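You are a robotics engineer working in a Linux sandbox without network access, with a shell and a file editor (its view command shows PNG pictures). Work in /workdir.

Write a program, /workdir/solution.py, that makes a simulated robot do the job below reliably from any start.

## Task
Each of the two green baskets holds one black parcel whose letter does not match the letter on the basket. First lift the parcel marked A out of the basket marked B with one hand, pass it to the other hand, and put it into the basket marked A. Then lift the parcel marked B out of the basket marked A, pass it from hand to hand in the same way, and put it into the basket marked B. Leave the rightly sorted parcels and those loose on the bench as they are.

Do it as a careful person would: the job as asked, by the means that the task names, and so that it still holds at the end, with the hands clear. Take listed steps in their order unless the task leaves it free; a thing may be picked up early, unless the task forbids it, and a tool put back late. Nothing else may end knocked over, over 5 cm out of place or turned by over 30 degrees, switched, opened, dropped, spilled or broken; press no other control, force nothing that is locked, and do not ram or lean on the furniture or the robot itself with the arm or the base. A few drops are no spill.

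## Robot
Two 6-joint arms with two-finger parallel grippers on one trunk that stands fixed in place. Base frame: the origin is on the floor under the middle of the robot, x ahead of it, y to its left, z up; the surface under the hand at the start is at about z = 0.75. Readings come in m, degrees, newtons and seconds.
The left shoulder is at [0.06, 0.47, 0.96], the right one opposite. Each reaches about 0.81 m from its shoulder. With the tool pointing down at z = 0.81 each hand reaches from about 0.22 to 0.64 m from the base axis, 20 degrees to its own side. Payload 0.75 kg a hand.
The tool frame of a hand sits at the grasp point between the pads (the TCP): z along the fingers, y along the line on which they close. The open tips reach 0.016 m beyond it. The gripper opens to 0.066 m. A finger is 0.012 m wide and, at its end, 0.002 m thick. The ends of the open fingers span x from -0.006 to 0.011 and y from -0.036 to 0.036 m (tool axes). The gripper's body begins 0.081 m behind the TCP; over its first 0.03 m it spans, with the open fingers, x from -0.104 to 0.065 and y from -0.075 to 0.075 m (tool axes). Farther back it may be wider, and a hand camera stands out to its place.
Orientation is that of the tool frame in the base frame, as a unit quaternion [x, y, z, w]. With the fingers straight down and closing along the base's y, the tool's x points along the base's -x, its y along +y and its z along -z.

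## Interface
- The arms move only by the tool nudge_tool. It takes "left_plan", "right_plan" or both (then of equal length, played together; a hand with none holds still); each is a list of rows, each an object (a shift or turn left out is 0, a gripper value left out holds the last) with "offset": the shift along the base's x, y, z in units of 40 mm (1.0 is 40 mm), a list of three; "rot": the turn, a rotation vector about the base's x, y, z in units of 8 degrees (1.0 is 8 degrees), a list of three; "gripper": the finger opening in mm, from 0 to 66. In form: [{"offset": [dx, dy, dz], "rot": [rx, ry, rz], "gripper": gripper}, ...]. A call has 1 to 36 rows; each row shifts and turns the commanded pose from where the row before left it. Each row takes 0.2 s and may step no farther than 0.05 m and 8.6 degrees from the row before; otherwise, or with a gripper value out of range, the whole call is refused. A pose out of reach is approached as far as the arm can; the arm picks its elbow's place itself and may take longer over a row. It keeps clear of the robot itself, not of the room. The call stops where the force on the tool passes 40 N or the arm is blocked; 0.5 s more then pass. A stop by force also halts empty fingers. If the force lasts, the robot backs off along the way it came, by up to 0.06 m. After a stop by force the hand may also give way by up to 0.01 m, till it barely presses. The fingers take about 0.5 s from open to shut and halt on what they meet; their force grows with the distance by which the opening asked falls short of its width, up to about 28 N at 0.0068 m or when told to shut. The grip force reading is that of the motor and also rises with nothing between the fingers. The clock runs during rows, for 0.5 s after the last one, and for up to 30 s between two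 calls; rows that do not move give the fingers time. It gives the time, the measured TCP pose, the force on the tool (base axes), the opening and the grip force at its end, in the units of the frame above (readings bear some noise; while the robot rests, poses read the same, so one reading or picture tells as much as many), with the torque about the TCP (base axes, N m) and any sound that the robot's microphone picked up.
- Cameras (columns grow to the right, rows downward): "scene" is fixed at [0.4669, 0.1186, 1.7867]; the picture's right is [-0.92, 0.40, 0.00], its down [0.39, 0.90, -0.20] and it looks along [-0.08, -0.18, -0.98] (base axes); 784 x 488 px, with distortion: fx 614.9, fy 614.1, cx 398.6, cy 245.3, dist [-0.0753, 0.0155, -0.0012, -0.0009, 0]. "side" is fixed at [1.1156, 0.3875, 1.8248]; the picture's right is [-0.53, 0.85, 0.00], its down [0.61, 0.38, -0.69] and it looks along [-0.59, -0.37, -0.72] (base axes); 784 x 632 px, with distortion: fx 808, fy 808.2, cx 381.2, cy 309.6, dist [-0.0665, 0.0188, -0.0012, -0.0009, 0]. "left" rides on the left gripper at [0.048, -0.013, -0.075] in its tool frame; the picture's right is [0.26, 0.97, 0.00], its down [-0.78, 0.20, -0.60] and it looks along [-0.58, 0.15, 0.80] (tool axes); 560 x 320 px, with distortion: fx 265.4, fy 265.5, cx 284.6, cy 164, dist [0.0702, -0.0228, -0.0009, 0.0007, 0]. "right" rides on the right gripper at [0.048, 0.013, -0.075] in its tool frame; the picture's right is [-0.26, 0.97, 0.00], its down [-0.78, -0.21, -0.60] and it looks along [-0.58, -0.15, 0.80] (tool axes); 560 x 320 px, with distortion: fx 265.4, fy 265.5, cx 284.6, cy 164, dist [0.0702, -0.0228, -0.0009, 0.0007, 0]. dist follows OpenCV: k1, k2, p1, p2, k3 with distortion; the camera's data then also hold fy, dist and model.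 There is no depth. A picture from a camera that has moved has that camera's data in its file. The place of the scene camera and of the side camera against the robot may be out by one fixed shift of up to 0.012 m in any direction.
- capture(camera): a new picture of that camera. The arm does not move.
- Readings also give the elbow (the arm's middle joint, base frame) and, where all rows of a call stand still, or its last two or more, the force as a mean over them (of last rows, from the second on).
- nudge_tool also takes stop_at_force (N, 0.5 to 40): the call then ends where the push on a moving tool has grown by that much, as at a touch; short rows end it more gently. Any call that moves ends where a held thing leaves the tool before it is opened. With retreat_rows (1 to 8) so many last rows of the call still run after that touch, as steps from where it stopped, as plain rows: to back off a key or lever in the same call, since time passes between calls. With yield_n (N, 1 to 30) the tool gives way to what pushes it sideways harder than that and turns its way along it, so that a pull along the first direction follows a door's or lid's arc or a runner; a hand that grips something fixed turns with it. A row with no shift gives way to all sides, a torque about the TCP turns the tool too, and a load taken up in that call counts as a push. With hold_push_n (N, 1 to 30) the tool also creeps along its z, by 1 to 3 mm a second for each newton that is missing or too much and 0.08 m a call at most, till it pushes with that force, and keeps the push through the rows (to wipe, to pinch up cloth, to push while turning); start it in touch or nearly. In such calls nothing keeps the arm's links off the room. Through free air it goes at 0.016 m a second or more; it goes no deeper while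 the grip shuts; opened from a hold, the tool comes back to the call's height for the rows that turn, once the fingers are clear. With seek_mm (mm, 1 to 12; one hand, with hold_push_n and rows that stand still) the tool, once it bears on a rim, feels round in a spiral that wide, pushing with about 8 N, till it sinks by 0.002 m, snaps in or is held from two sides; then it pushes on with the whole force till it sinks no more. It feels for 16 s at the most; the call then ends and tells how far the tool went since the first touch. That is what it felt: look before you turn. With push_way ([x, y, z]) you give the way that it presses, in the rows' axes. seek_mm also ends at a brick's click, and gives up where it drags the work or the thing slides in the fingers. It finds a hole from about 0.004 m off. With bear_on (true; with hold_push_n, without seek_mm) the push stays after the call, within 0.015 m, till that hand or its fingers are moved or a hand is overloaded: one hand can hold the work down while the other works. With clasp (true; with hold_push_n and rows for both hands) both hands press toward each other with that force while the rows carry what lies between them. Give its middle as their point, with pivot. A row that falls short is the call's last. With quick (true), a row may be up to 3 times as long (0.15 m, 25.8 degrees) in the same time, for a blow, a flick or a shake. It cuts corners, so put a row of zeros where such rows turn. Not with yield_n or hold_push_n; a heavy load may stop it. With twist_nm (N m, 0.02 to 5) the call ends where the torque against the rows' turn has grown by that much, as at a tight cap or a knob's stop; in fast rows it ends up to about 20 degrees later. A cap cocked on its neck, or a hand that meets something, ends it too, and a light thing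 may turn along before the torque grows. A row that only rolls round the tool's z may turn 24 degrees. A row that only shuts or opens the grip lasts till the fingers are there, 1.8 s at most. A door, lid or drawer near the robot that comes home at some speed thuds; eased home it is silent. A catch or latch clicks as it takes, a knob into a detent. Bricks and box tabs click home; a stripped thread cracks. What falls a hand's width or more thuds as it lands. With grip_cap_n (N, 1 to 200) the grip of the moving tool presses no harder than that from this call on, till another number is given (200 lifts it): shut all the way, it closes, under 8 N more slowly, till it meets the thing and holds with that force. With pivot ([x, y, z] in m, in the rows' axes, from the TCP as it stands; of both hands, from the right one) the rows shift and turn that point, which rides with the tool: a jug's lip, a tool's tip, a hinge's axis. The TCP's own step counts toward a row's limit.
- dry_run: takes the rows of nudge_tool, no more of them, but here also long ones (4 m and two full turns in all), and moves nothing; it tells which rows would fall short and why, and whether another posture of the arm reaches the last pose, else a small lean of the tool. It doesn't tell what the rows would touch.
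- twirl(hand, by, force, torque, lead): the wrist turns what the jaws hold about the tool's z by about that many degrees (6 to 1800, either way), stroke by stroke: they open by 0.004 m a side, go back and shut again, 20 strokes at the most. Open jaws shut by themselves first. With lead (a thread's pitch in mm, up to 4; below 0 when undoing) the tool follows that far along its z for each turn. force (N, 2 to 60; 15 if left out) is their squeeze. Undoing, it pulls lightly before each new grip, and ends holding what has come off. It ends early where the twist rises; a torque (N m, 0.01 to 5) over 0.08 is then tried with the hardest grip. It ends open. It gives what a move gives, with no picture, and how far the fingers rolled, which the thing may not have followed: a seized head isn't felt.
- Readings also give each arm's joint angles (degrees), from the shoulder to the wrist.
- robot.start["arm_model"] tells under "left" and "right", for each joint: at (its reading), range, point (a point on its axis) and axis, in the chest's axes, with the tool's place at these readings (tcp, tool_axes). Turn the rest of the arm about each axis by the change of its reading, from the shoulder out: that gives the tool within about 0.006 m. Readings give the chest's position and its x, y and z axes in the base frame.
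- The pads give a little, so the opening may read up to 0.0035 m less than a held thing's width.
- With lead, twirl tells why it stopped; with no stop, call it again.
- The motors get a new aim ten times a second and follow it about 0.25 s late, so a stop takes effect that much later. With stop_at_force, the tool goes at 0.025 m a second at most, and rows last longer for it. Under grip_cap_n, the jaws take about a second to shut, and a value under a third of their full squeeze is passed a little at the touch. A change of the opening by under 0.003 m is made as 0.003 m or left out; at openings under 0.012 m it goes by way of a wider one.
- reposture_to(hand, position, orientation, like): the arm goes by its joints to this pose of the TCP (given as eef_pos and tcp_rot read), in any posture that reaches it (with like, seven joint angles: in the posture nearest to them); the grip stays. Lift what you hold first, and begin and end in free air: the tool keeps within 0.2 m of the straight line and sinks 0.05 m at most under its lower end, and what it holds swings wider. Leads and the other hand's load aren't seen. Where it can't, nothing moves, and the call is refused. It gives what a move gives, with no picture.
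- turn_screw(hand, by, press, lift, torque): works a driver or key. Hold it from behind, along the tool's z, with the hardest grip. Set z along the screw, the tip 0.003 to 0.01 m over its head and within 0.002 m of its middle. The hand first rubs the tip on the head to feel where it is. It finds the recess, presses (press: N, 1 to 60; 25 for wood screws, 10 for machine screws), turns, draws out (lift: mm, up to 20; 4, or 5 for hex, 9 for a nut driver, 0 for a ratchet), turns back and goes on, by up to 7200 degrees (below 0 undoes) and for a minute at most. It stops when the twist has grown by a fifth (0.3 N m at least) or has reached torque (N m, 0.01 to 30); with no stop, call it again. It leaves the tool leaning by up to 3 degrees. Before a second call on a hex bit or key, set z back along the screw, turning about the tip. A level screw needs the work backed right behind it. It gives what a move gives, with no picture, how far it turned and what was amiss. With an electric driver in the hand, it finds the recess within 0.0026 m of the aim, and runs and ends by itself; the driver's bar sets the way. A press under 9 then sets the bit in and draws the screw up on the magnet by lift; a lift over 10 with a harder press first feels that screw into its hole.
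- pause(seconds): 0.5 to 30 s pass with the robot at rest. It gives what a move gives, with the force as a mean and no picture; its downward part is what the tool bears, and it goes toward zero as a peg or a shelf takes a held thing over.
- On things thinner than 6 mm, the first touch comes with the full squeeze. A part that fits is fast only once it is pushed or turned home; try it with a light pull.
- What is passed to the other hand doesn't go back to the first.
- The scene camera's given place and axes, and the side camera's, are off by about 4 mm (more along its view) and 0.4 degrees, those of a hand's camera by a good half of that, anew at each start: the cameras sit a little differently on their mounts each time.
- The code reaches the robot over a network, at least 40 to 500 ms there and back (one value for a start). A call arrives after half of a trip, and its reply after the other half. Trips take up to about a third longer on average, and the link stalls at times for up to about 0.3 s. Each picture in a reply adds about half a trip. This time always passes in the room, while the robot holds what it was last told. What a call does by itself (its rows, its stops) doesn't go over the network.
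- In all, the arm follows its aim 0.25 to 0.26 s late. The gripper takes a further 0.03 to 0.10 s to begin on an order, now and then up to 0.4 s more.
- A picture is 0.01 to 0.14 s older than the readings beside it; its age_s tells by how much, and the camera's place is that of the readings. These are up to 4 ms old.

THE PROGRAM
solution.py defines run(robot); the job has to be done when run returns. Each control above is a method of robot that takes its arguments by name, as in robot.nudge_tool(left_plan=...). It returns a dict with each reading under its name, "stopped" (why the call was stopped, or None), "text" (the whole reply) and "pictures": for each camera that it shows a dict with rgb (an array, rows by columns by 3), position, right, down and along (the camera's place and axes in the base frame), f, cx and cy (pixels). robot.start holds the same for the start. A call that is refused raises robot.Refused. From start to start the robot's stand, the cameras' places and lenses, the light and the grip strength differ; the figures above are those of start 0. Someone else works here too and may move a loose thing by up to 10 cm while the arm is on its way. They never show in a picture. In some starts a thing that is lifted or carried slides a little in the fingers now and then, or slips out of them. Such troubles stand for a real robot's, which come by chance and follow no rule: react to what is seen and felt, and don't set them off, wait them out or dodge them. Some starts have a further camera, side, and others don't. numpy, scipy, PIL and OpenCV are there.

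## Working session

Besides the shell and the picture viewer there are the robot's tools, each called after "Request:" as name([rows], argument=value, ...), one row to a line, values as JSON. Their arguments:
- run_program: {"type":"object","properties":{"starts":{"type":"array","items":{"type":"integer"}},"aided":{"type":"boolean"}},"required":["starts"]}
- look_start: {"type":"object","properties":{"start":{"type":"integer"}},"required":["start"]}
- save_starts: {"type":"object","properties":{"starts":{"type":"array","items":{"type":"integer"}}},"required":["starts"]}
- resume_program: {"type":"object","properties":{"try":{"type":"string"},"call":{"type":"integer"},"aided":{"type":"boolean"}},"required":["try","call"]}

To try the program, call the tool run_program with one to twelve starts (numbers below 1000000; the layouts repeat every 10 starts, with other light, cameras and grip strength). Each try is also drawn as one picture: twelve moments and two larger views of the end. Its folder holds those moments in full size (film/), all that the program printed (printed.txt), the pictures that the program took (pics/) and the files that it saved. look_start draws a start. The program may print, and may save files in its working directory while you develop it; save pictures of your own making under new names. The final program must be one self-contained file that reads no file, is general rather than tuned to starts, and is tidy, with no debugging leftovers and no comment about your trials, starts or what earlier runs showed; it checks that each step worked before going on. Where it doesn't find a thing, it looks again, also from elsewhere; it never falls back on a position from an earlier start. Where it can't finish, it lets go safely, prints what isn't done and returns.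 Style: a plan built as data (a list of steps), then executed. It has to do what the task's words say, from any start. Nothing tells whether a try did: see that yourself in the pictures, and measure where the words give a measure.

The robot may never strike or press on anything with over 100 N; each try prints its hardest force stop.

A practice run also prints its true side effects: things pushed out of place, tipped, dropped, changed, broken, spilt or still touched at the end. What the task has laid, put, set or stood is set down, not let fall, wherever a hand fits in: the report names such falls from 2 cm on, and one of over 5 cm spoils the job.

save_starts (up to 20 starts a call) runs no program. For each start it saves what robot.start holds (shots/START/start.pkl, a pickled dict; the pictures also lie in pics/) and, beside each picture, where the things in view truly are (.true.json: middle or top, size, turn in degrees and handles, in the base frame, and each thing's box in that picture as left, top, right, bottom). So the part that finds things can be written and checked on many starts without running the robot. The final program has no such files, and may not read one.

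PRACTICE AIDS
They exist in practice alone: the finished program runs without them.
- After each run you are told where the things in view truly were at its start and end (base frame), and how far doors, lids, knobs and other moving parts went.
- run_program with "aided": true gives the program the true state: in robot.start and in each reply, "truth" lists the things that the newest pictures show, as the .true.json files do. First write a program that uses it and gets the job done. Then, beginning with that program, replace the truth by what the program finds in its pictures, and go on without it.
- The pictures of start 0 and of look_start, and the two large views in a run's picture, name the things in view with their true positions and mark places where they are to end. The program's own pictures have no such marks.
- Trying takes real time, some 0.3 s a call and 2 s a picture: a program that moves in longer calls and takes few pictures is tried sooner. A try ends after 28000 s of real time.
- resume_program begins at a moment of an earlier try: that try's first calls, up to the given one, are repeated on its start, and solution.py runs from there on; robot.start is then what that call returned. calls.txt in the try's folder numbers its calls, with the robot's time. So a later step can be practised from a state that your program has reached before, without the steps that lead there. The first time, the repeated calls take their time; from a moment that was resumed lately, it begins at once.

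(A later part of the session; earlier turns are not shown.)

```bash
cd /workdir; mkdir -p view; cat > dump.py <<'E'
import pickle, json, glob, numpy as np,sys
for s in range(int(sys.argv[1]),int(sys.argv[2])):
    d=pickle.load(open(f'shots/{s}/start.pkl','rb'))
    print('=== start',s, list(d['pictures']), d['left_eef_pos'], d['right_eef_pos'], d['chest position'], d['arm_model']['left']['point'][1])
    for c in ('scene','side'):
        if c in d['pictures']:
            p=d['pictures'][c]; print('   ',c,p['position'],p['along'],p['right'],p['f'],p['rgb'].shape)
    seen={}
    for f in glob.glob(f'shots/{s}/pics/*.true.json'):
        for t in json.load(open(f))['things']:
            seen[(t['name'],tuple(t['centre']))]=t
    for k in sorted(seen,key=lambda k:k[1][1]):
        t=seen[k]
        print('   ',t['name'],t['centre'],t.get('size'),t.get('yaw'),t.get('tilt'),t.get('foot_top_z'))
E
python3 dump.py 0 20
```

```text
=== start 0 ['scene', 'right', 'left', 'side'] [0.3304, 0.1275, 1.0347] [0.3662, -0.2021, 1.0358] [-0.0, -0.0, 0.9599] [0.06, 0.47, 0.0]
    scene [0.4669 0.1186 1.7867] [-0.0782 -0.1808 -0.9804] [-0.9179  0.3968  0.    ] 614.9 (488, 784, 3)
    side [1.1156 0.3875 1.8248] [-0.5874 -0.3681 -0.7207] [-0.531   0.8474  0.    ] 808.0 (632, 784, 3)
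    13 by 6 by 4 cm bundled parcel [0.576, -0.391, 0.772] [0.127, 0.056, 0.044] -62.0 0 [0.75, 0.794]
    13 by 7 by 5 cm bundled parcel [0.55, -0.192, 0.778] [0.131, 0.071, 0.048] -92.0 0 [0.754, 0.802]
    basket [0.48, -0.151, 0.8] [0.269, 0.342, 0.1] -90.0 0 [0.75, 0.85]
    11 by 5 by 3 cm boxed parcel [0.42, -0.13, 0.77] [0.109, 0.047, 0.033] -90.0 0 [0.754, 0.787]
    11 by 7 by 5 cm bundled parcel [0.371, 0.081, 0.778] [0.113, 0.066, 0.048] -91.0 0 [0.754, 0.802]
    11 by 5 by 4 cm bundled parcel [0.47, 0.11, 0.775] [0.109, 0.05, 0.042] -90.0 0 [0.754, 0.796]
    basket [0.48, 0.13, 0.799] [0.269, 0.342, 0.099] -90.0 0 [0.75, 0.849]
    8 by 6 by 3 cm boxed parcel [0.575, 0.185, 0.767] [0.076, 0.061, 0.027] -90.0 0 [0.754, 0.781]
    parcel scale tare button [0.364, 0.305, 0.769] None None None None
    parcel scale [0.45, 0.36, 0.759] [0.17, 0.22, 0.018] -90.0 0 [0.75, 0.768]
=== start 1 ['scene', 'right', 'left', 'side'] [0.346, 0.077, 1.0345] [0.3641, -0.2061, 1.0353] [-0.0002, -0.0, 0.96] [0.06, 0.47, 0.0]
    scene [ 0.7124 -0.1239  1.7387] [-0.3505  0.0601 -0.9346] [0.1691 0.9856 0.    ] 525.1 (488, 784, 3)
    side [0.981  0.5026 1.8322] [-0.4729 -0.5011 -0.7248] [-0.7272  0.6864  0.    ] 808.0 (632, 784, 3)
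    13 by 6 by 4 cm bundled parcel [0.576, -0.441, 0.772] [0.127, 0.056, 0.044] -62.0 0 [0.75, 0.794]
    13 by 7 by 5 cm bundled parcel [0.55, -0.242, 0.778] [0.131, 0.071, 0.048] -92.0 0 [0.754, 0.802]
    basket [0.48, -0.201, 0.8] [0.269, 0.342, 0.1] -90.0 0 [0.75, 0.85]
    11 by 5 by 3 cm boxed parcel [0.42, -0.18, 0.77] [0.109, 0.047, 0.033] -90.0 0 [0.754, 0.787]
    11 by 7 by 5 cm bundled parcel [0.371, 0.031, 0.778] [0.113, 0.066, 0.048] -91.0 0 [0.754, 0.802]
    11 by 5 by 4 cm bundled parcel [0.47, 0.06, 0.775] [0.109, 0.05, 0.042] -90.0 0 [0.754, 0.796]
    basket [0.48, 0.08, 0.799] [0.269, 0.342, 0.099] -90.0 0 [0.75, 0.849]
    8 by 6 by 3 cm boxed parcel [0.575, 0.135, 0.767] [0.076, 0.061, 0.027] -90.0 0 [0.754, 0.781]
    parcel scale tare button [0.364, 0.255, 0.769] None None None None
    parcel scale [0.45, 0.31, 0.759] [0.17, 0.22, 0.018] -90.0 0 [0.75, 0.768]
=== start 2 ['scene', 'right', 'left', 'side'] [0.2635, 0.1221, 1.0804] [0.309, -0.1742, 1.0882] [-0.0002, -0.0001, 0.9601] [0.06, 0.47, 0.0]
    scene [0.3313 0.1514 1.7822] [-0.0168 -0.1761 -0.9842] [-0.9955  0.095   0.    ] 607.5 (488, 784, 3)
    side [0.8717 0.4733 1.9144] [-0.4239 -0.4462 -0.7882] [-0.725   0.6887  0.    ] 808.0 (632, 784, 3)
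    13 by 6 by 4 cm bundled parcel [0.526, -0.391, 0.772] [0.127, 0.056, 0.044] -62.0 0 [0.75, 0.794]
    13 by 7 by 5 cm bundled parcel [0.5, -0.192, 0.778] [0.131, 0.071, 0.048] -92.0 0 [0.754, 0.802]
    basket [0.43, -0.151, 0.8] [0.269, 0.342, 0.1] -90.0 0 [0.75, 0.85]
    11 by 5 by 3 cm boxed parcel [0.37, -0.13, 0.77] [0.109, 0.047, 0.033] -90.0 0 [0.754, 0.787]
    11 by 7 by 5 cm bundled parcel [0.321, 0.081, 0.778] [0.113, 0.066, 0.048] -91.0 0 [0.754, 0.802]
    11 by 5 by 4 cm bundled parcel [0.42, 0.11, 0.775] [0.109, 0.05, 0.042] -90.0 0 [0.754, 0.796]
    basket [0.43, 0.13, 0.799] [0.269, 0.342, 0.099] -90.0 0 [0.75, 0.849]
    8 by 6 by 3 cm boxed parcel [0.525, 0.185, 0.767] [0.076, 0.061, 0.027] -90.0 0 [0.754, 0.781]
    parcel scale tare button [0.314, 0.305, 0.769] None None None None
    parcel scale [0.4, 0.36, 0.759] [0.17, 0.22, 0.018] -90.0 0 [0.75, 0.768]
=== start 3 ['scene', 'right', 'left', 'side'] [0.3212, 0.1507, 1.0353] [0.325, -0.1401, 1.0349] [0.0001, -0.0, 0.96] [0.06, 0.47, 0.0]
    scene [0.3737 0.1733 1.7772] [-0.0025 -0.2008 -0.9796] [-0.9999  0.0127  0.    ] 589.0 (488, 784, 3)
    side [0.62   0.6781 1.3749] [-0.2619 -0.8245 -0.5016] [-0.9531  0.3027  0.    ] 783.7 (632, 784, 3)
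    13 by 6 by 4 cm bundled parcel [0.576, -0.391, 0.772] [0.127, 0.056, 0.044] -62.0 0 [0.75, 0.794]
    13 by 7 by 5 cm bundled parcel [0.55, -0.192, 0.778] [0.131, 0.071, 0.048] -92.0 0 [0.754, 0.802]
    basket [0.48, -0.151, 0.8] [0.269, 0.342, 0.1] -90.0 0 [0.75, 0.85]
    11 by 5 by 3 cm boxed parcel [0.42, -0.13, 0.77] [0.109, 0.047, 0.033] -90.0 0 [0.754, 0.787]
    11 by 7 by 5 cm bundled parcel [0.371, 0.081, 0.778] [0.113, 0.066, 0.048] -91.0 0 [0.754, 0.802]
    11 by 5 by 4 cm bundled parcel [0.47, 0.11, 0.775] [0.109, 0.05, 0.042] -90.0 0 [0.754, 0.796]
    basket [0.48, 0.13, 0.799] [0.269, 0.342, 0.099] -90.0 0 [0.75, 0.849]
    8 by 6 by 3 cm boxed parcel [0.575, 0.185, 0.767] [0.076, 0.061, 0.027] -90.0 0 [0.754, 0.781]
    parcel scale tare button [0.364, 0.305, 0.769] None None None None
    parcel scale [0.45, 0.36, 0.759] [0.17, 0.22, 0.018] -90.0 0 [0.75, 0.768]
=== start 4 ['scene', 'right', 'left', 'side'] [0.3391, 0.1033, 1.0348] [0.3989, -0.2822, 1.0594] [-0.0001, -0.0001, 0.96] [0.06, 0.47, 0.0]
    scene [0.7055 0.0393 1.7374] [-0.364  -0.1613 -0.9173] [-0.4052  0.9142  0.    ] 571.5 (488, 784, 3)
    side [ 1.2092 -0.2821  1.8063] [-0.6599  0.1707 -0.7317] [0.2504 0.9681 0.    ] 808.0 (632, 784, 3)
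    13 by 6 by 4 cm bundled parcel [0.576, -0.441, 0.772] [0.127, 0.056, 0.044] -62.0 0 [0.75, 0.794]
    11 by 7 by 3 cm soft parcel [0.682, -0.414, 0.763] [0.112, 0.066, 0.026] -133.0 0 [0.75, 0.776]
    13 by 7 by 5 cm bundled parcel [0.55, -0.242, 0.778] [0.131, 0.071, 0.048] -92.0 0 [0.754, 0.802]
    basket [0.48, -0.201, 0.8] [0.269, 0.342, 0.1] -90.0 0 [0.75, 0.85]
    11 by 5 by 3 cm boxed parcel [0.42, -0.18, 0.77] [0.109, 0.047, 0.033] -90.0 0 [0.754, 0.787]
    11 by 7 by 5 cm bundled parcel [0.371, 0.031, 0.778] [0.113, 0.066, 0.048] -91.0 0 [0.754, 0.802]
    11 by 5 by 4 cm bundled parcel [0.47, 0.06, 0.775] [0.109, 0.05, 0.042] -90.0 0 [0.754, 0.796]
    basket [0.48, 0.08, 0.799] [0.269, 0.342, 0.099] -90.0 0 [0.75, 0.849]
    8 by 6 by 3 cm boxed parcel [0.575, 0.135, 0.767] [0.076, 0.061, 0.027] -90.0 0 [0.754, 0.781]
    parcel scale tare button [0.364, 0.255, 0.769] None None None None
    parcel scale [0.45, 0.31, 0.759] [0.17, 0.22, 0.018] -90.0 0 [0.75, 0.768]
=== start 5 ['scene', 'right', 'left', 'side'] [0.32, 0.1522, 1.0351] [0.3135, -0.1648, 1.1136] [0.0002, 0.0001, 0.9599] [0.06, 0.47, 0.0]
    scene [ 0.648  -0.0324  1.7468] [-0.3587 -0.0217 -0.9332] [-0.0603  0.9982  0.    ] 558.5 (488, 784, 3)
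    side [0.9181 0.4032 1.4181] [-0.6508 -0.5301 -0.5436] [-0.6315  0.7754  0.    ] 774.8 (632, 784, 3)
    13 by 7 by 5 cm bundled parcel [0.5, -0.192, 0.778] [0.131, 0.071, 0.048] -92.0 0 [0.754, 0.802]
    basket [0.43, -0.151, 0.8] [0.269, 0.342, 0.1] -90.0 0 [0.75, 0.85]
    11 by 5 by 3 cm boxed parcel [0.37, -0.13, 0.77] [0.109, 0.047, 0.033] -90.0 0 [0.754, 0.787]
    11 by 7 by 5 cm bundled parcel [0.321, 0.081, 0.778] [0.113, 0.066, 0.048] -91.0 0 [0.754, 0.802]
    11 by 5 by 4 cm bundled parcel [0.42, 0.11, 0.775] [0.109, 0.05, 0.042] -90.0 0 [0.754, 0.796]
    basket [0.43, 0.13, 0.799] [0.269, 0.342, 0.099] -90.0 0 [0.75, 0.849]
    8 by 6 by 3 cm boxed parcel [0.525, 0.185, 0.767] [0.076, 0.061, 0.027] -90.0 0 [0.754, 0.781]
    parcel scale tare button [0.314, 0.305, 0.769] None None None None
    parcel scale [0.4, 0.36, 0.759] [0.17, 0.22, 0.018] -90.0 0 [0.75, 0.768]
=== start 6 ['scene', 'right', 'left', 'side'] [0.3364, 0.1109, 1.0351] [0.3306, -0.1272, 1.0348] [0.0, 0.0001, 0.9598] [0.06, 0.47, 0.0]
    scene [0.6223 0.0404 1.7696] [-0.2783 -0.1105 -0.9541] [-0.3689  0.9295  0.    ] 562.5 (488, 784, 3)
    side [ 0.7652 -0.5078  1.528 ] [-0.4246  0.5203 -0.741 ] [0.7747 0.6323 0.    ] 592.0 (632, 784, 3)
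    13 by 6 by 4 cm bundled parcel [0.576, -0.391, 0.772] [0.127, 0.056, 0.044] -62.0 0 [0.75, 0.794]
    13 by 7 by 5 cm bundled parcel [0.55, -0.192, 0.778] [0.131, 0.071, 0.048] -92.0 0 [0.754, 0.802]
    basket [0.48, -0.151, 0.8] [0.269, 0.342, 0.1] -90.0 0 [0.75, 0.85]
    11 by 5 by 3 cm boxed parcel [0.42, -0.13, 0.77] [0.109, 0.047, 0.033] -90.0 0 [0.754, 0.787]
    11 by 7 by 5 cm bundled parcel [0.371, 0.081, 0.778] [0.113, 0.066, 0.048] -91.0 0 [0.754, 0.802]
    11 by 5 by 4 cm bundled parcel [0.47, 0.11, 0.775] [0.109, 0.05, 0.042] -90.0 0 [0.754, 0.796]
    basket [0.48, 0.13, 0.799] [0.269, 0.342, 0.099] -90.0 0 [0.75, 0.849]
    8 by 6 by 3 cm boxed parcel [0.575, 0.185, 0.767] [0.076, 0.061, 0.027] -90.0 0 [0.754, 0.781]
    parcel scale tare button [0.364, 0.305, 0.769] None None None None
    parcel scale [0.45, 0.36, 0.759] [0.17, 0.22, 0.018] -90.0 0 [0.75, 0.768]
=== start 7 ['scene', 'right', 'left', 'side'] [0.2751, 0.0923, 1.062] [0.2964, -0.1945, 1.1371] [-0.0001, 0.0, 0.96] [0.06, 0.47, 0.0]
    scene [0.4474 0.1477 1.7706] [-0.0476 -0.2289 -0.9723] [-0.979   0.2037  0.    ] 614.9 (488, 784, 3)
    side [ 1.0257 -0.2537  1.4881] [-0.7018  0.1963 -0.6848] [0.2694 0.963  0.    ] 706.9 (632, 784, 3)
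    13 by 7 by 5 cm bundled parcel [0.55, -0.242, 0.778] [0.131, 0.071, 0.048] -92.0 0 [0.754, 0.802]
    basket [0.48, -0.201, 0.8] [0.269, 0.342, 0.1] -90.0 0 [0.75, 0.85]
    11 by 5 by 3 cm boxed parcel [0.42, -0.18, 0.77] [0.109, 0.047, 0.033] -90.0 0 [0.754, 0.787]
    11 by 7 by 5 cm bundled parcel [0.371, 0.031, 0.778] [0.113, 0.066, 0.048] -91.0 0 [0.754, 0.802]
    11 by 5 by 4 cm bundled parcel [0.47, 0.06, 0.775] [0.109, 0.05, 0.042] -90.0 0 [0.754, 0.796]
    basket [0.48, 0.08, 0.799] [0.269, 0.342, 0.099] -90.0 0 [0.75, 0.849]
    8 by 6 by 3 cm boxed parcel [0.575, 0.135, 0.767] [0.076, 0.061, 0.027] -90.0 0 [0.754, 0.781]
    parcel scale tare button [0.364, 0.255, 0.769] None None None None
    parcel scale [0.45, 0.31, 0.759] [0.17, 0.22, 0.018] -90.0 0 [0.75, 0.768]
=== start 8 ['scene', 'right', 'left', 'side'] [0.2738, 0.0976, 1.0985] [0.2624, -0.1249, 1.1045] [0.0001, 0.0, 0.9602] [0.06, 0.47, 0.0]
    scene [ 0.4153 -0.0358  1.7967] [-0.0609  0.0068 -0.9981] [0.1117 0.9937 0.    ] 549.9 (488, 784, 3)
    side [0.8233 0.605  1.8607] [-0.3793 -0.5437 -0.7487] [-0.8201  0.5722  0.    ] 808.0 (632, 784, 3)
    13 by 7 by 5 cm bundled parcel [0.5, -0.192, 0.778] [0.131, 0.071, 0.048] -92.0 0 [0.754, 0.802]
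    basket [0.43, -0.151, 0.8] [0.269, 0.342, 0.1] -90.0 0 [0.75, 0.85]
    11 by 5 by 3 cm boxed parcel [0.37, -0.13, 0.77] [0.109, 0.047, 0.033] -90.0 0 [0.754, 0.787]
    11 by 7 by 5 cm bundled parcel [0.321, 0.081, 0.778] [0.113, 0.066, 0.048] -91.0 0 [0.754, 0.802]
    11 by 5 by 4 cm bundled parcel [0.42, 0.11, 0.775] [0.109, 0.05, 0.042] -90.0 0 [0.754, 0.796]
    basket [0.43, 0.13, 0.799] [0.269, 0.342, 0.099] -90.0 0 [0.75, 0.849]
    8 by 6 by 3 cm boxed parcel [0.525, 0.185, 0.767] [0.076, 0.061, 0.027] -90.0 0 [0.754, 0.781]
    parcel scale tare button [0.314, 0.305, 0.769] None None None None
    parcel scale [0.4, 0.36, 0.759] [0.17, 0.22, 0.018] -90.0 0 [0.75, 0.768]
=== start 9 ['scene', 'right', 'left', 'side'] [0.3365, 0.111, 1.0351] [0.3083, -0.1751, 1.1001] [0.0001, -0.0, 0.9601] [0.06, 0.47, 0.0]
    scene [ 0.5684 -0.2344  1.7521] [-0.1755  0.2223 -0.9591] [0.785  0.6195 0.    ] 457.0 (488, 784, 3)
    side [0.7047 0.4032 1.6237] [-0.3533 -0.5217 -0.7765] [-0.828   0.5607  0.    ] 804.9 (632, 784, 3)
    13 by 7 by 5 cm bundled parcel [0.55, -0.192, 0.778] [0.131, 0.071, 0.048] -92.0 0 [0.754, 0.802]
    basket [0.48, -0.151, 0.8] [0.269, 0.342, 0.1] -90.0 0 [0.75, 0.85]
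    11 by 5 by 3 cm boxed parcel [0.42, -0.13, 0.77] [0.109, 0.047, 0.033] -90.0 0 [0.754, 0.787]
    11 by 7 by 5 cm bundled parcel [0.371, 0.081, 0.778] [0.113, 0.066, 0.048] -91.0 0 [0.754, 0.802]
    11 by 5 by 4 cm bundled parcel [0.47, 0.11, 0.775] [0.109, 0.05, 0.042] -90.0 0 [0.754, 0.796]
    basket [0.48, 0.13, 0.799] [0.269, 0.342, 0.099] -90.0 0 [0.75, 0.849]
    8 by 6 by 3 cm boxed parcel [0.575, 0.185, 0.767] [0.076, 0.061, 0.027] -90.0 0 [0.754, 0.781]
    parcel scale tare button [0.364, 0.305, 0.769] None None None None
    parcel scale [0.45, 0.36, 0.759] [0.17, 0.22, 0.018] -90.0 0 [0.75, 0.768]
=== start 10 ['scene', 'right', 'left', 'side'] [0.2717, 0.1012, 1.0845] [0.3292, -0.1307, 1.0355] [0.0, -0.0001, 0.96] [0.06, 0.47, 0.0]
    scene [ 0.6232 -0.0061  1.771 ] [-0.2797 -0.0316 -0.9596] [-0.1122  0.9937  0.    ] 561.8 (488, 784, 3)
    side [0.4388 0.5311 1.5948] [-0.0515 -0.6327 -0.7726] [-0.9967  0.0811  0.    ] 698.8 (632, 784, 3)
    13 by 7 by 5 cm bundled parcel [0.55, -0.192, 0.778] [0.131, 0.071, 0.048] -92.0 0 [0.754, 0.802]
    basket [0.48, -0.151, 0.8] [0.269, 0.342, 0.1] -90.0 0 [0.75, 0.85]
    11 by 5 by 3 cm boxed parcel [0.42, -0.13, 0.77] [0.109, 0.047, 0.033] -90.0 0 [0.754, 0.787]
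    11 by 7 by 5 cm bundled parcel [0.371, 0.081, 0.778] [0.113, 0.066, 0.048] -91.0 0 [0.754, 0.802]
    11 by 5 by 4 cm bundled parcel [0.47, 0.11, 0.775] [0.109, 0.05, 0.042] -90.0 0 [0.754, 0.796]
    basket [0.48, 0.13, 0.799] [0.269, 0.342, 0.099] -90.0 0 [0.75, 0.849]
    8 by 6 by 3 cm boxed parcel [0.575, 0.185, 0.767] [0.076, 0.061, 0.027] -90.0 0 [0.754, 0.781]
    parcel scale tare button [0.364, 0.305, 0.769] None None None None
    parcel scale [0.45, 0.36, 0.759] [0.17, 0.22, 0.018] -90.0 0 [0.75, 0.768]
=== start 11 ['scene', 'right', 'left', 'side'] [0.2736, 0.0969, 1.086] [0.3142, -0.164, 1.088] [-0.0001, -0.0001, 0.9601] [0.06, 0.47, 0.0]
    scene [0.5771 0.0091 1.7784] [-0.2151 -0.1469 -0.9655] [-0.5639  0.8258  0.    ] 607.5 (488, 784, 3)
    side [ 1.0552 -0.2987  1.4297] [-0.7482  0.2542 -0.6129] [0.3217 0.9468 0.    ] 677.3 (632, 784, 3)
    13 by 7 by 5 cm bundled parcel [0.55, -0.242, 0.778] [0.131, 0.071, 0.048] -92.0 0 [0.754, 0.802]
    basket [0.48, -0.201, 0.8] [0.269, 0.342, 0.1] -90.0 0 [0.75, 0.85]
    11 by 5 by 3 cm boxed parcel [0.42, -0.18, 0.77] [0.109, 0.047, 0.033] -90.0 0 [0.754, 0.787]
    11 by 7 by 5 cm bundled parcel [0.371, 0.031, 0.778] [0.113, 0.066, 0.048] -91.0 0 [0.754, 0.802]
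    11 by 5 by 4 cm bundled parcel [0.47, 0.06, 0.775] [0.109, 0.05, 0.042] -90.0 0 [0.754, 0.796]
    basket [0.48, 0.08, 0.799] [0.269, 0.342, 0.099] -90.0 0 [0.75, 0.849]
    8 by 6 by 3 cm boxed parcel [0.575, 0.135, 0.767] [0.076, 0.061, 0.027] -90.0 0 [0.754, 0.781]
    parcel scale tare button [0.364, 0.255, 0.769] None None None None
    parcel scale [0.45, 0.31, 0.759] [0.17, 0.22, 0.018] -90.0 0 [0.75, 0.768]
=== start 12 ['scene', 'right', 'left', 'side'] [0.2726, 0.1006, 1.0991] [0.3267, -0.1378, 1.0569] [-0.0001, 0.0001, 0.9599] [0.06, 0.47, 0.0]
    scene [0.6188 0.1828 1.733 ] [-0.3228 -0.2847 -0.9027] [-0.6614  0.75    0.    ] 607.6 (488, 784, 3)
    side [ 0.5861 -0.6918  1.3798] [-0.2958  0.7724 -0.562 ] [0.9339 0.3576 0.    ] 644.2 (632, 784, 3)
    13 by 6 by 4 cm bundled parcel [0.526, -0.391, 0.772] [0.127, 0.056, 0.044] -62.0 0 [0.75, 0.794]
    13 by 7 by 5 cm bundled parcel [0.5, -0.192, 0.778] [0.131, 0.071, 0.048] -92.0 0 [0.754, 0.802]
    basket [0.43, -0.151, 0.8] [0.269, 0.342, 0.1] -90.0 0 [0.75, 0.85]
    11 by 5 by 3 cm boxed parcel [0.37, -0.13, 0.77] [0.109, 0.047, 0.033] -90.0 0 [0.754, 0.787]
    11 by 7 by 5 cm bundled parcel [0.321, 0.081, 0.778] [0.113, 0.066, 0.048] -91.0 0 [0.754, 0.802]
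    11 by 5 by 4 cm bundled parcel [0.42, 0.11, 0.775] [0.109, 0.05, 0.042] -90.0 0 [0.754, 0.796]
    basket [0.43, 0.13, 0.799] [0.269, 0.342, 0.099] -90.0 0 [0.75, 0.849]
    8 by 6 by 3 cm boxed parcel [0.525, 0.185, 0.767] [0.076, 0.061, 0.027] -90.0 0 [0.754, 0.781]
    parcel scale tare button [0.314, 0.305, 0.769] None None None None
    parcel scale [0.4, 0.36, 0.759] [0.17, 0.22, 0.018] -90.0 0 [0.75, 0.768]
=== start 13 ['scene', 'right', 'left', 'side'] [0.2722, 0.1025, 1.071] [0.3081, -0.1753, 1.1108] [-0.0001, 0.0002, 0.96] [0.06, 0.47, 0.0]
    scene [0.2945 0.1301 1.7783] [ 0.0693 -0.1766 -0.9818] [-0.9309 -0.3653  0.    ] 555.7 (488, 784, 3)
    side [ 0.9483 -0.4199  1.4463] [-0.6128  0.4342 -0.6603] [0.5781 0.816  0.    ] 647.9 (632, 784, 3)
    13 by 7 by 5 cm bundled parcel [0.55, -0.192, 0.778] [0.131, 0.071, 0.048] -92.0 0 [0.754, 0.802]
    basket [0.48, -0.151, 0.8] [0.269, 0.342, 0.1] -90.0 0 [0.75, 0.85]
    11 by 5 by 3 cm boxed parcel [0.42, -0.13, 0.77] [0.109, 0.047, 0.033] -90.0 0 [0.754, 0.787]
    11 by 7 by 5 cm bundled parcel [0.371, 0.081, 0.778] [0.113, 0.066, 0.048] -91.0 0 [0.754, 0.802]
    11 by 5 by 4 cm bundled parcel [0.47, 0.11, 0.775] [0.109, 0.05, 0.042] -90.0 0 [0.754, 0.796]
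    basket [0.48, 0.13, 0.799] [0.269, 0.342, 0.099] -90.0 0 [0.75, 0.849]
    8 by 6 by 3 cm boxed parcel [0.575, 0.185, 0.767] [0.076, 0.061, 0.027] -90.0 0 [0.754, 0.781]
    parcel scale tare button [0.364, 0.305, 0.769] None None None None
=== start 14 ['scene', 'right', 'left', 'side'] [0.3323, 0.1233, 1.0354] [0.3157, -0.1604, 1.0703] [-0.0, -0.0002, 0.9602] [0.06, 0.47, 0.0]
    scene [0.5255 0.1497 1.7627] [-0.1567 -0.2743 -0.9488] [-0.8683  0.4961  0.    ] 614.9 (488, 784, 3)
    side [ 0.7094 -0.6408  1.4774] [-0.3608  0.635  -0.683 ] [0.8694 0.494  0.    ] 609.8 (632, 784, 3)
    13 by 7 by 5 cm bundled parcel [0.55, -0.242, 0.778] [0.131, 0.071, 0.048] -92.0 0 [0.754, 0.802]
    basket [0.48, -0.201, 0.8] [0.269, 0.342, 0.1] -90.0 0 [0.75, 0.85]
    11 by 5 by 3 cm boxed parcel [0.42, -0.18, 0.77] [0.109, 0.047, 0.033] -90.0 0 [0.754, 0.787]
    11 by 7 by 5 cm bundled parcel [0.371, 0.031, 0.778] [0.113, 0.066, 0.048] -91.0 0 [0.754, 0.802]
    11 by 5 by 4 cm bundled parcel [0.47, 0.06, 0.775] [0.109, 0.05, 0.042] -90.0 0 [0.754, 0.796]
    basket [0.48, 0.08, 0.799] [0.269, 0.342, 0.099] -90.0 0 [0.75, 0.849]
    8 by 6 by 3 cm boxed parcel [0.575, 0.135, 0.767] [0.076, 0.061, 0.027] -90.0 0 [0.754, 0.781]
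    parcel scale tare button [0.364, 0.255, 0.769] None None None None
    parcel scale [0.45, 0.31, 0.759] [0.17, 0.22, 0.018] -90.0 0 [0.75, 0.768]
=== start 15 ['scene', 'right', 'left', 'side'] [0.3231, 0.1459, 1.0347] [0.3084, -0.1744, 1.0633] [0.0001, -0.0, 0.9599] [0.06, 0.47, 0.0]
    scene [0.4033 0.0608 1.7946] [-0.0665 -0.1267 -0.9897] [-0.8854  0.4648  0.    ] 614.9 (488, 784, 3)
    side [0.8682 0.5094 1.3625] [-0.5911 -0.6462 -0.4828] [-0.7379  0.6749  0.    ] 795.2 (632, 784, 3)
    13 by 6 by 4 cm bundled parcel [0.526, -0.391, 0.772] [0.127, 0.056, 0.044] -62.0 0 [0.75, 0.794]
    13 by 7 by 5 cm bundled parcel [0.5, -0.192, 0.778] [0.131, 0.071, 0.048] -92.0 0 [0.754, 0.802]
    basket [0.43, -0.151, 0.8] [0.269, 0.342, 0.1] -90.0 0 [0.75, 0.85]
    11 by 5 by 3 cm boxed parcel [0.37, -0.13, 0.77] [0.109, 0.047, 0.033] -90.0 0 [0.754, 0.787]
    11 by 7 by 5 cm bundled parcel [0.321, 0.081, 0.778] [0.113, 0.066, 0.048] -91.0 0 [0.754, 0.802]
    11 by 5 by 4 cm bundled parcel [0.42, 0.11, 0.775] [0.109, 0.05, 0.042] -90.0 0 [0.754, 0.796]
    basket [0.43, 0.13, 0.799] [0.269, 0.342, 0.099] -90.0 0 [0.75, 0.849]
    8 by 6 by 3 cm boxed parcel [0.525, 0.185, 0.767] [0.076, 0.061, 0.027] -90.0 0 [0.754, 0.781]
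    parcel scale tare button [0.314, 0.305, 0.769] None None None None
    parcel scale [0.4, 0.36, 0.759] [0.17, 0.22, 0.018] -90.0 0 [0.75, 0.768]
=== start 16 ['scene', 'right', 'left', 'side'] [0.3262, 0.1375, 1.0352] [0.3137, -0.1657, 1.1058] [-0.0001, 0.0002, 0.9599] [0.06, 0.47, 0.0]
    scene [ 0.5066 -0.0343  1.7929] [-0.1091  0.0271 -0.9937] [0.2412 0.9705 0.    ] 548.3 (488, 784, 3)
    side [1.116  0.5683 1.7132] [-0.5848 -0.5189 -0.6235] [-0.6637  0.748   0.    ] 808.0 (632, 784, 3)
    13 by 7 by 5 cm bundled parcel [0.55, -0.192, 0.778] [0.131, 0.071, 0.048] -92.0 0 [0.754, 0.802]
    basket [0.48, -0.151, 0.8] [0.269, 0.342, 0.1] -90.0 0 [0.75, 0.85]
    11 by 5 by 3 cm boxed parcel [0.42, -0.13, 0.77] [0.109, 0.047, 0.033] -90.0 0 [0.754, 0.787]
    11 by 7 by 5 cm bundled parcel [0.371, 0.081, 0.778] [0.113, 0.066, 0.048] -91.0 0 [0.754, 0.802]
    11 by 5 by 4 cm bundled parcel [0.47, 0.11, 0.775] [0.109, 0.05, 0.042] -90.0 0 [0.754, 0.796]
    basket [0.48, 0.13, 0.799] [0.269, 0.342, 0.099] -90.0 0 [0.75, 0.849]
    8 by 6 by 3 cm boxed parcel [0.575, 0.185, 0.767] [0.076, 0.061, 0.027] -90.0 0 [0.754, 0.781]
    parcel scale tare button [0.364, 0.305, 0.769] None None None None
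    parcel scale [0.45, 0.36, 0.759] [0.17, 0.22, 0.018] -90.0 0 [0.75, 0.768]
=== start 17 ['scene', 'right', 'left', 'side'] [0.2743, 0.0953, 1.0887] [0.3587, -0.2152, 1.0352] [0.0, -0.0001, 0.9599] [0.06, 0.47, 0.0]
    scene [ 0.3394 -0.0062  1.7932] [ 0.0333 -0.1023 -0.9942] [-0.9508 -0.3099  0.    ] 525.5 (488, 784, 3)
    side [0.3124 0.951  1.56  ] [ 0.0889 -0.8516 -0.5166] [-0.9946 -0.1039  0.    ] 808.0 (632, 784, 3)
    13 by 6 by 4 cm bundled parcel [0.576, -0.441, 0.772] [0.127, 0.056, 0.044] -62.0 0 [0.75, 0.794]
    13 by 7 by 5 cm bundled parcel [0.55, -0.242, 0.778] [0.131, 0.071, 0.048] -92.0 0 [0.754, 0.802]
    basket [0.48, -0.201, 0.8] [0.269, 0.342, 0.1] -90.0 0 [0.75, 0.85]
    11 by 5 by 3 cm boxed parcel [0.42, -0.18, 0.77] [0.109, 0.047, 0.033] -90.0 0 [0.754, 0.787]
    11 by 7 by 5 cm bundled parcel [0.371, 0.031, 0.778] [0.113, 0.066, 0.048] -91.0 0 [0.754, 0.802]
    11 by 5 by 4 cm bundled parcel [0.47, 0.06, 0.775] [0.109, 0.05, 0.042] -90.0 0 [0.754, 0.796]
    basket [0.48, 0.08, 0.799] [0.269, 0.342, 0.099] -90.0 0 [0.75, 0.849]
    8 by 6 by 3 cm boxed parcel [0.575, 0.135, 0.767] [0.076, 0.061, 0.027] -90.0 0 [0.754, 0.781]
    parcel scale tare button [0.364, 0.255, 0.769] None None None None
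    parcel scale [0.45, 0.31, 0.759] [0.17, 0.22, 0.018] -90.0 0 [0.75, 0.768]
=== start 18 ['scene', 'right', 'left', 'side'] [0.3171, 0.1583, 1.0724] [0.3077, -0.1769, 1.0945] [-0.0002, -0.0, 0.9601] [0.06, 0.47, 0.0]
    scene [ 0.2884 -0.0494  1.7947] [ 0.0742  0.003  -0.9972] [ 0.0405 -0.9992  0.    ] 566.4 (488, 784, 3)
    side [0.7496 0.336  1.6129] [-0.4614 -0.4602 -0.7585] [-0.7062  0.7081  0.    ] 808.0 (632, 784, 3)
    13 by 6 by 4 cm bundled parcel [0.526, -0.391, 0.772] [0.127, 0.056, 0.044] -62.0 0 [0.75, 0.794]
    13 by 7 by 5 cm bundled parcel [0.5, -0.192, 0.778] [0.131, 0.071, 0.048] -92.0 0 [0.754, 0.802]
    basket [0.43, -0.151, 0.8] [0.269, 0.342, 0.1] -90.0 0 [0.75, 0.85]
    11 by 5 by 3 cm boxed parcel [0.37, -0.13, 0.77] [0.109, 0.047, 0.033] -90.0 0 [0.754, 0.787]
    11 by 7 by 5 cm bundled parcel [0.321, 0.081, 0.778] [0.113, 0.066, 0.048] -91.0 0 [0.754, 0.802]
    11 by 5 by 4 cm bundled parcel [0.42, 0.11, 0.775] [0.109, 0.05, 0.042] -90.0 0 [0.754, 0.796]
    basket [0.43, 0.13, 0.799] [0.269, 0.342, 0.099] -90.0 0 [0.75, 0.849]
    8 by 6 by 3 cm boxed parcel [0.525, 0.185, 0.767] [0.076, 0.061, 0.027] -90.0 0 [0.754, 0.781]
    parcel scale tare button [0.314, 0.305, 0.769] None None None None
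    parcel scale [0.4, 0.36, 0.759] [0.17, 0.22, 0.018] -90.0 0 [0.75, 0.768]
=== start 19 ['scene', 'right', 'left', 'side'] [0.3315, 0.126, 1.0352] [0.3337, -0.1192, 1.0344] [0.0, -0.0001, 0.9597] [0.06, 0.47, 0.0]
    scene [0.7047 0.057  2.1094] [-0.2644 -0.0858 -0.9606] [-0.3086  0.9512  0.    ] 614.9 (488, 784, 3)
    side [ 0.8727 -0.2565  1.6112] [-0.5175  0.2616 -0.8147] [0.4512 0.8924 0.    ] 607.0 (632, 784, 3)
    13 by 7 by 5 cm bundled parcel [0.55, -0.192, 0.778] [0.131, 0.071, 0.048] -92.0 0 [0.754, 0.802]
    basket [0.48, -0.151, 0.8] [0.269, 0.342, 0.1] -90.0 0 [0.75, 0.85]
    11 by 5 by 3 cm boxed parcel [0.42, -0.13, 0.77] [0.109, 0.047, 0.033] -90.0 0 [0.754, 0.787]
    11 by 7 by 5 cm bundled parcel [0.371, 0.081, 0.778] [0.113, 0.066, 0.048] -91.0 0 [0.754, 0.802]
    11 by 5 by 4 cm bundled parcel [0.47, 0.11, 0.775] [0.109, 0.05, 0.042] -90.0 0 [0.754, 0.796]
    basket [0.48, 0.13, 0.799] [0.269, 0.342, 0.099] -90.0 0 [0.75, 0.849]
    8 by 6 by 3 cm boxed parcel [0.575, 0.185, 0.767] [0.076, 0.061, 0.027] -90.0 0 [0.754, 0.781]
    parcel scale tare button [0.364, 0.305, 0.769] None None None None
    parcel scale [0.45, 0.36, 0.759] [0.17, 0.22, 0.018] -90.0 0 [0.75, 0.768]
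```

```bash
cd /workdir; cat > mont.py <<'E'
import pickle, numpy as np, cv2, sys
def mont(starts,cam,out,cols=3,sc=0.75):
    ims=[]
    for s in starts:
        d=pickle.load(open(f'shots/{s}/start.pkl','rb'))
        if cam not in d['pictures']: continue
        im=d['pictures'][cam]['rgb'][:,:,::-1].copy()
        im=cv2.resize(im,None,fx=sc,fy=sc,interpolation=cv2.INTER_AREA)
        cv2.putText(im,str(s),(5,20),0,0.7,(0,255,255),2)
        ims.append(im)
    h=max(i.shape[0] for i in ims); w=max(i.shape[1] for i in ims)
    rows=(len(ims)+cols-1)//cols
    M=np.zeros((rows*h,cols*w,3),np.uint8)
    for k,i in enumerate(ims):
        M[k//cols*h:k//cols*h+i.shape[0],k%cols*w:k%cols*w+i.shape[1]]=i
    cv2.imwrite(out,M)
if __name__=='__main__':
    mont(range(0,6),'scene','view/a.png',2,1)
    mont(range(6,12),'scene','view/b.png',2,1)
E
python3 mont.py
```

```text
(no output)
```

View /workdir/view/a.png

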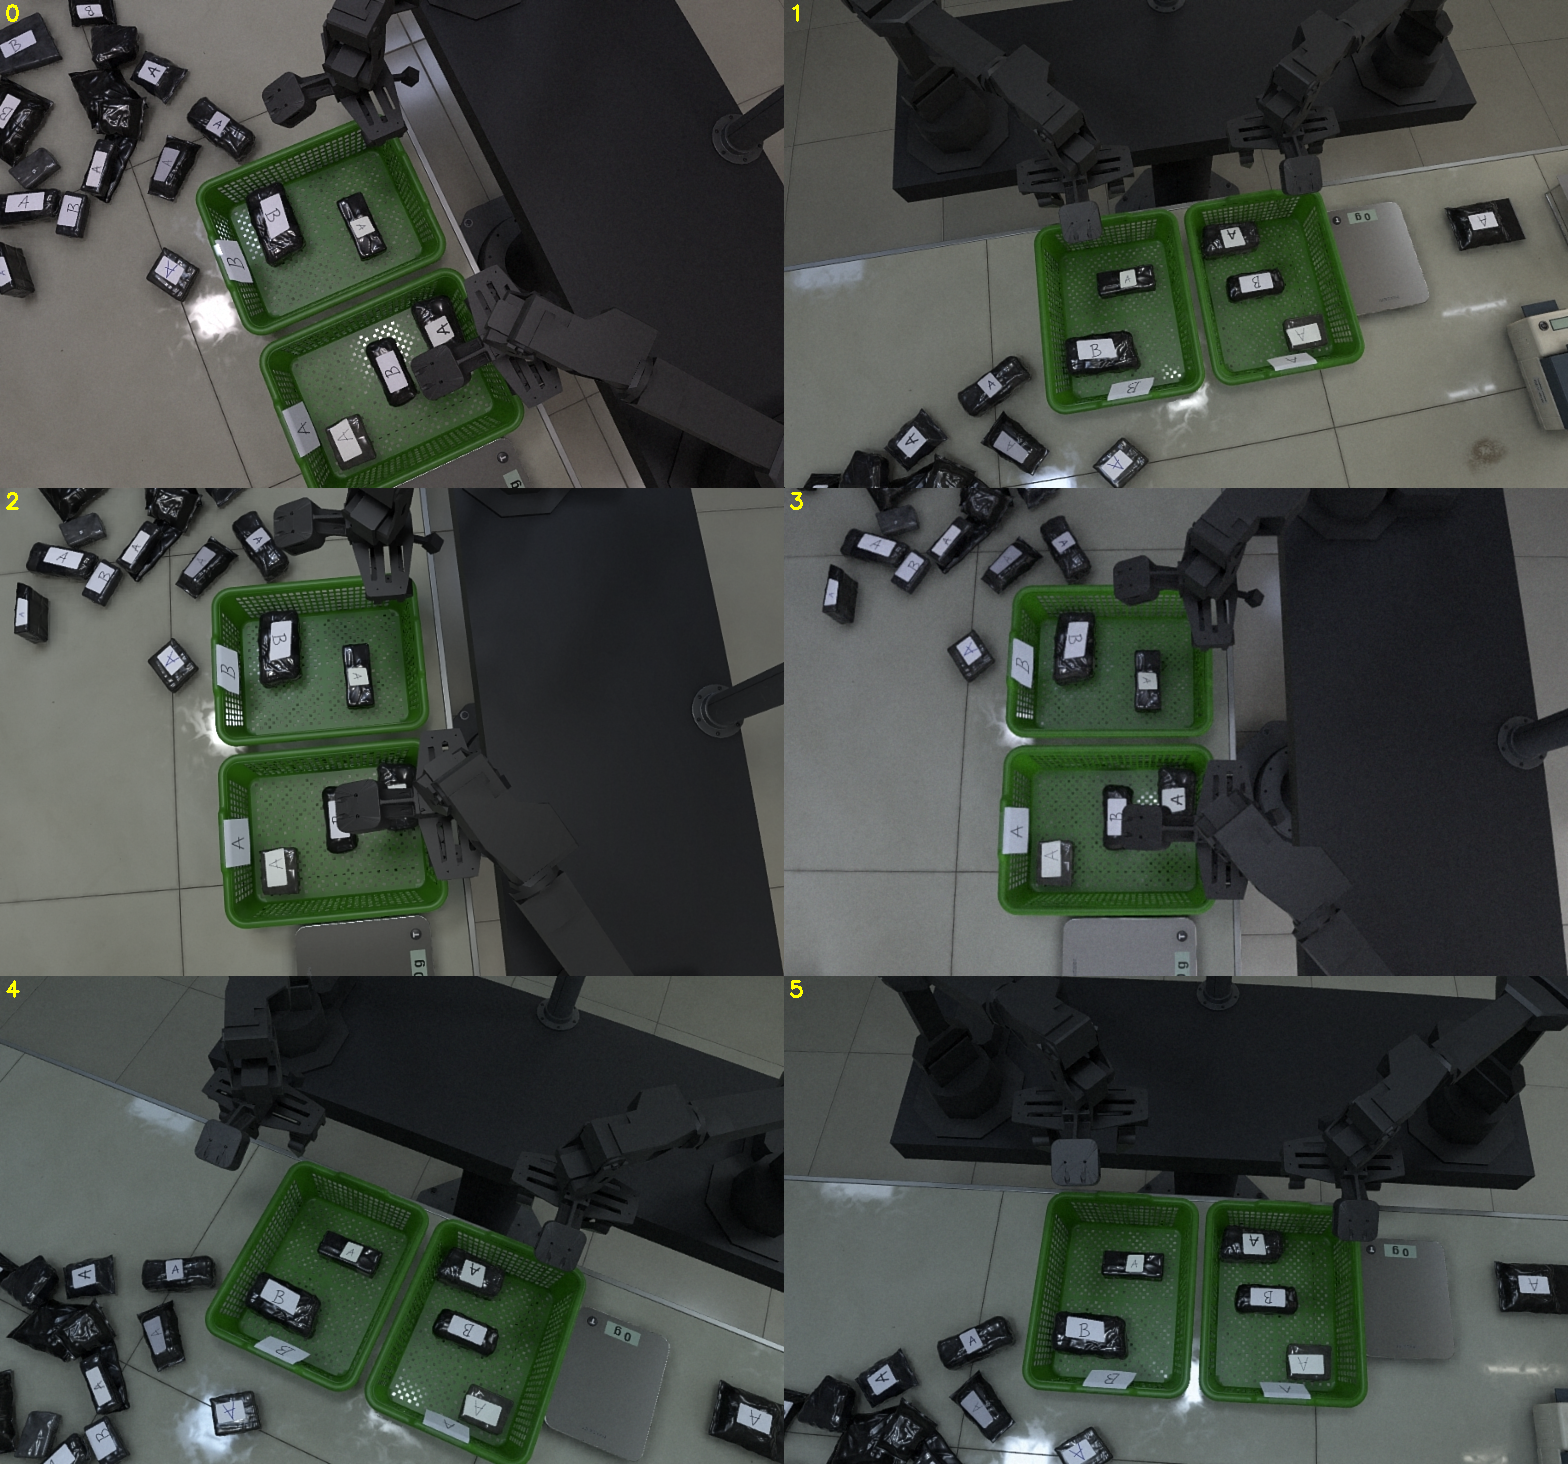

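View /workdir/view/b.png

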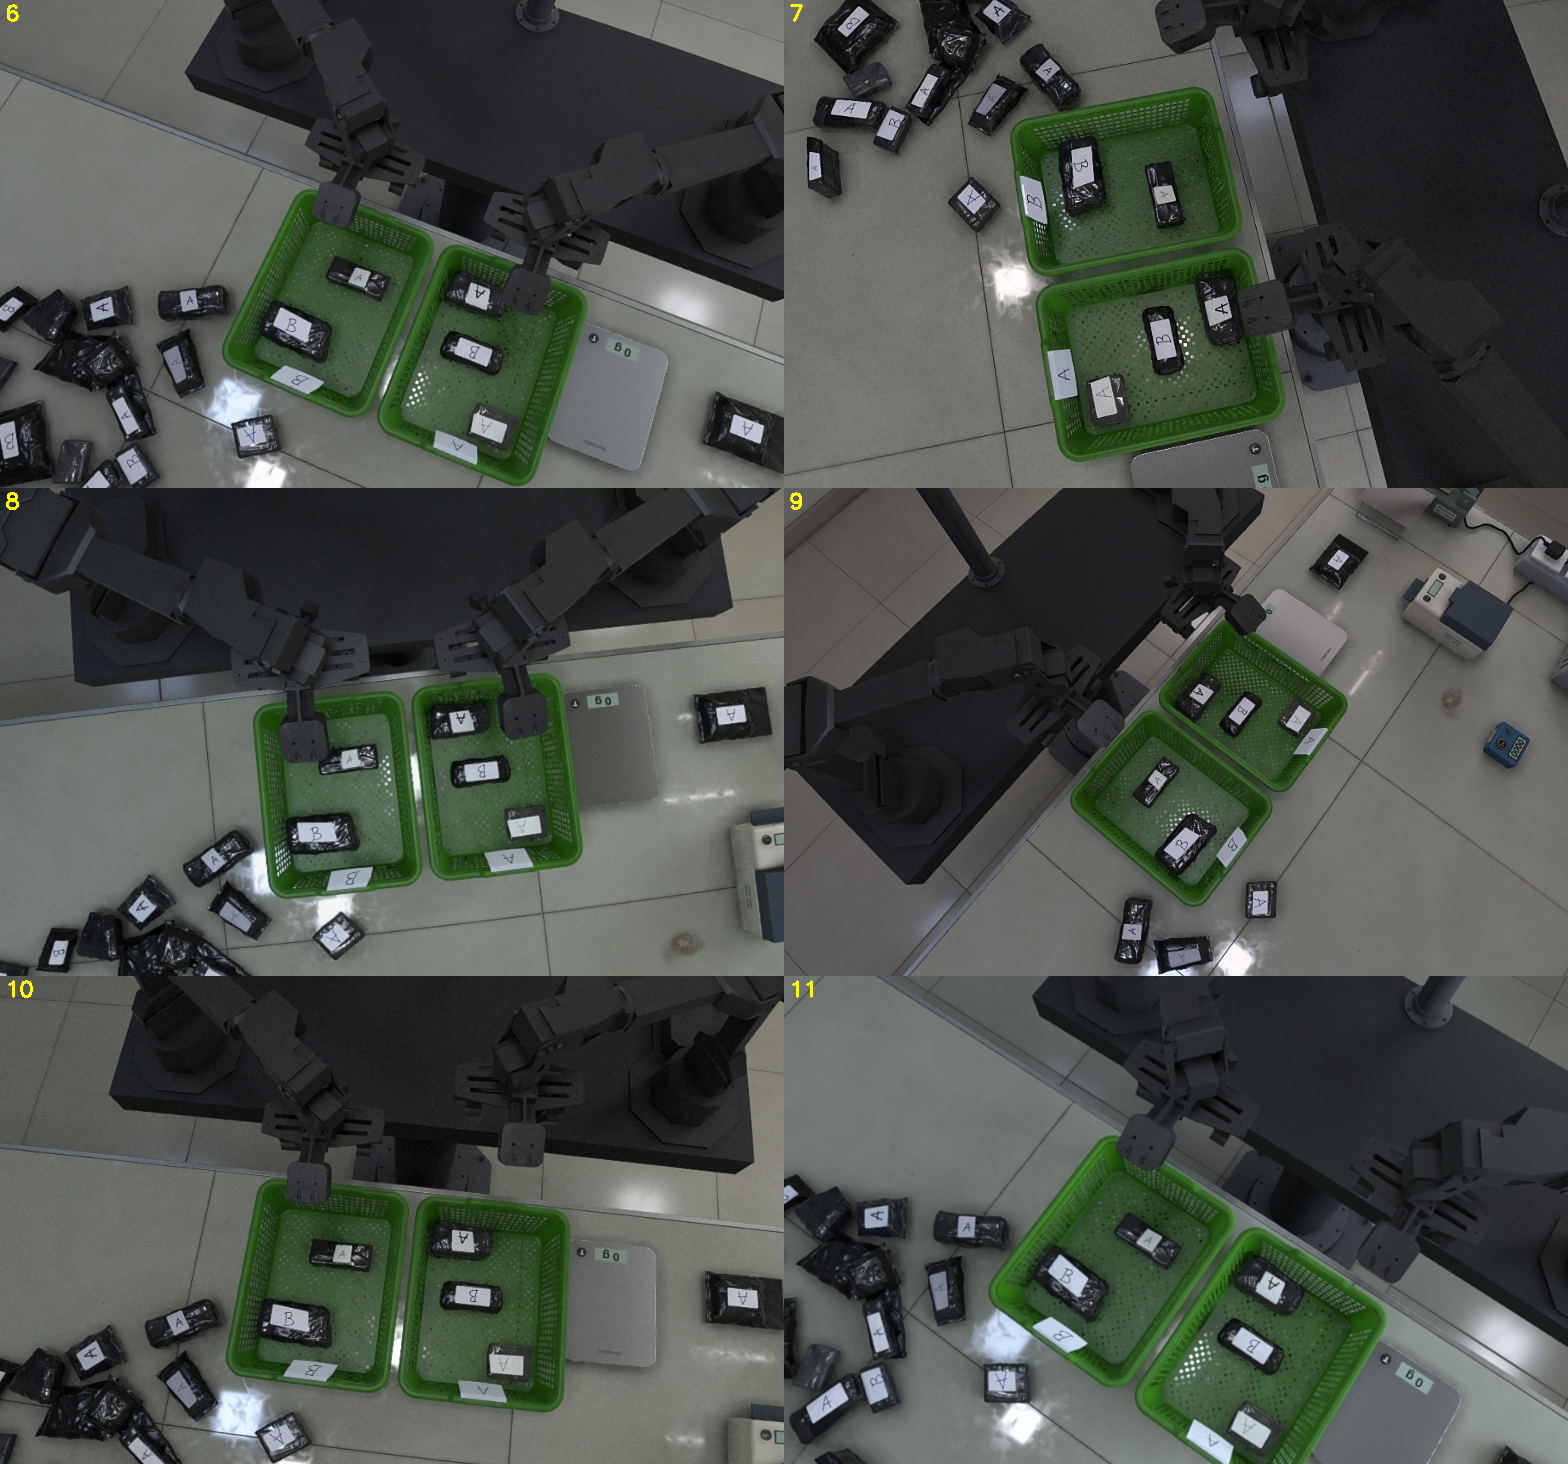

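Request:
save_starts(starts=[1020,2131,3242,4353,5464,6575,7686,8797,9808,10919,123450,234561,345672,456783,567894,678905,789016,890127,901238,999999])

```text
shots/1020: start.pkl, pics/000_scene.true.json, pics/000_right.true.json, pics/000_left.true.json, pics/000_side.true.json
shots/2131: start.pkl, pics/000_scene.true.json, pics/000_right.true.json, pics/000_left.true.json, pics/000_side.true.json
shots/3242: start.pkl, pics/000_scene.true.json, pics/000_right.true.json, pics/000_left.true.json, pics/000_side.true.json
shots/4353: start.pkl, pics/000_scene.true.json, pics/000_right.true.json, pics/000_left.true.json, pics/000_side.true.json
shots/5464: start.pkl, pics/000_scene.true.json, pics/000_right.true.json, pics/000_left.true.json, pics/000_side.true.json
shots/6575: start.pkl, pics/000_scene.true.json, pics/000_right.true.json, pics/000_left.true.json, pics/000_side.true.json
shots/7686: start.pkl, pics/000_scene.true.json, pics/000_right.true.json, pics/000_left.true.json, pics/000_side.true.json
shots/8797: start.pkl, pics/000_scene.true.json, pics/000_right.true.json, pics/000_left.true.json, pics/000_side.true.json
shots/9808: start.pkl, pics/000_scene.true.json, pics/000_right.true.json, pics/000_left.true.json, pics/000_side.true.json
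shots/10919: start.pkl, pics/000_scene.true.json, pics/000_right.true.json, pics/000_left.true.json, pics/000_side.true.json
shots/123450: start.pkl, pics/000_scene.true.json, pics/000_right.true.json, pics/000_left.true.json, pics/000_side.true.json
shots/234561: start.pkl, pics/000_scene.true.json, pics/000_right.true.json, pics/000_left.true.json, pics/000_side.true.json
shots/345672: start.pkl, pics/000_scene.true.json, pics/000_right.true.json, pics/000_left.true.json, pics/000_side.true.json
shots/456783: start.pkl, pics/000_scene.true.json, pics/000_right.true.json, pics/000_left.true.json, pics/000_side.true.json
shots/567894: start.pkl, pics/000_scene.true.json, pics/000_right.true.json, pics/000_left.true.json, pics/000_side.true.json
shots/678905: start.pkl, pics/000_scene.true.json, pics/000_right.true.json, pics/000_left.true.json, pics/000_side.true.json
shots/789016: start.pkl, pics/000_scene.true.json, pics/000_right.true.json, pics/000_left.true.json, pics/000_side.true.json
shots/890127: start.pkl, pics/000_scene.true.json, pics/000_right.true.json, pics/000_left.true.json, pics/000_side.true.json
shots/901238: start.pkl, pics/000_scene.true.json, pics/000_right.true.json, pics/000_left.true.json, pics/000_side.true.json
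shots/999999: start.pkl, pics/000_scene.true.json, pics/000_right.true.json, pics/000_left.true.json, pics/000_side.true.json
```

```bash
cd /workdir; python3 -c "
from mont import *
mont(range(0,12),'left','view/a.png',3,1)
mont(range(0,12),'right','view/b.png',3,1)
mont(range(0,12),'side','view/c.png',3,0.7)
"
```

```text
(no output)
```

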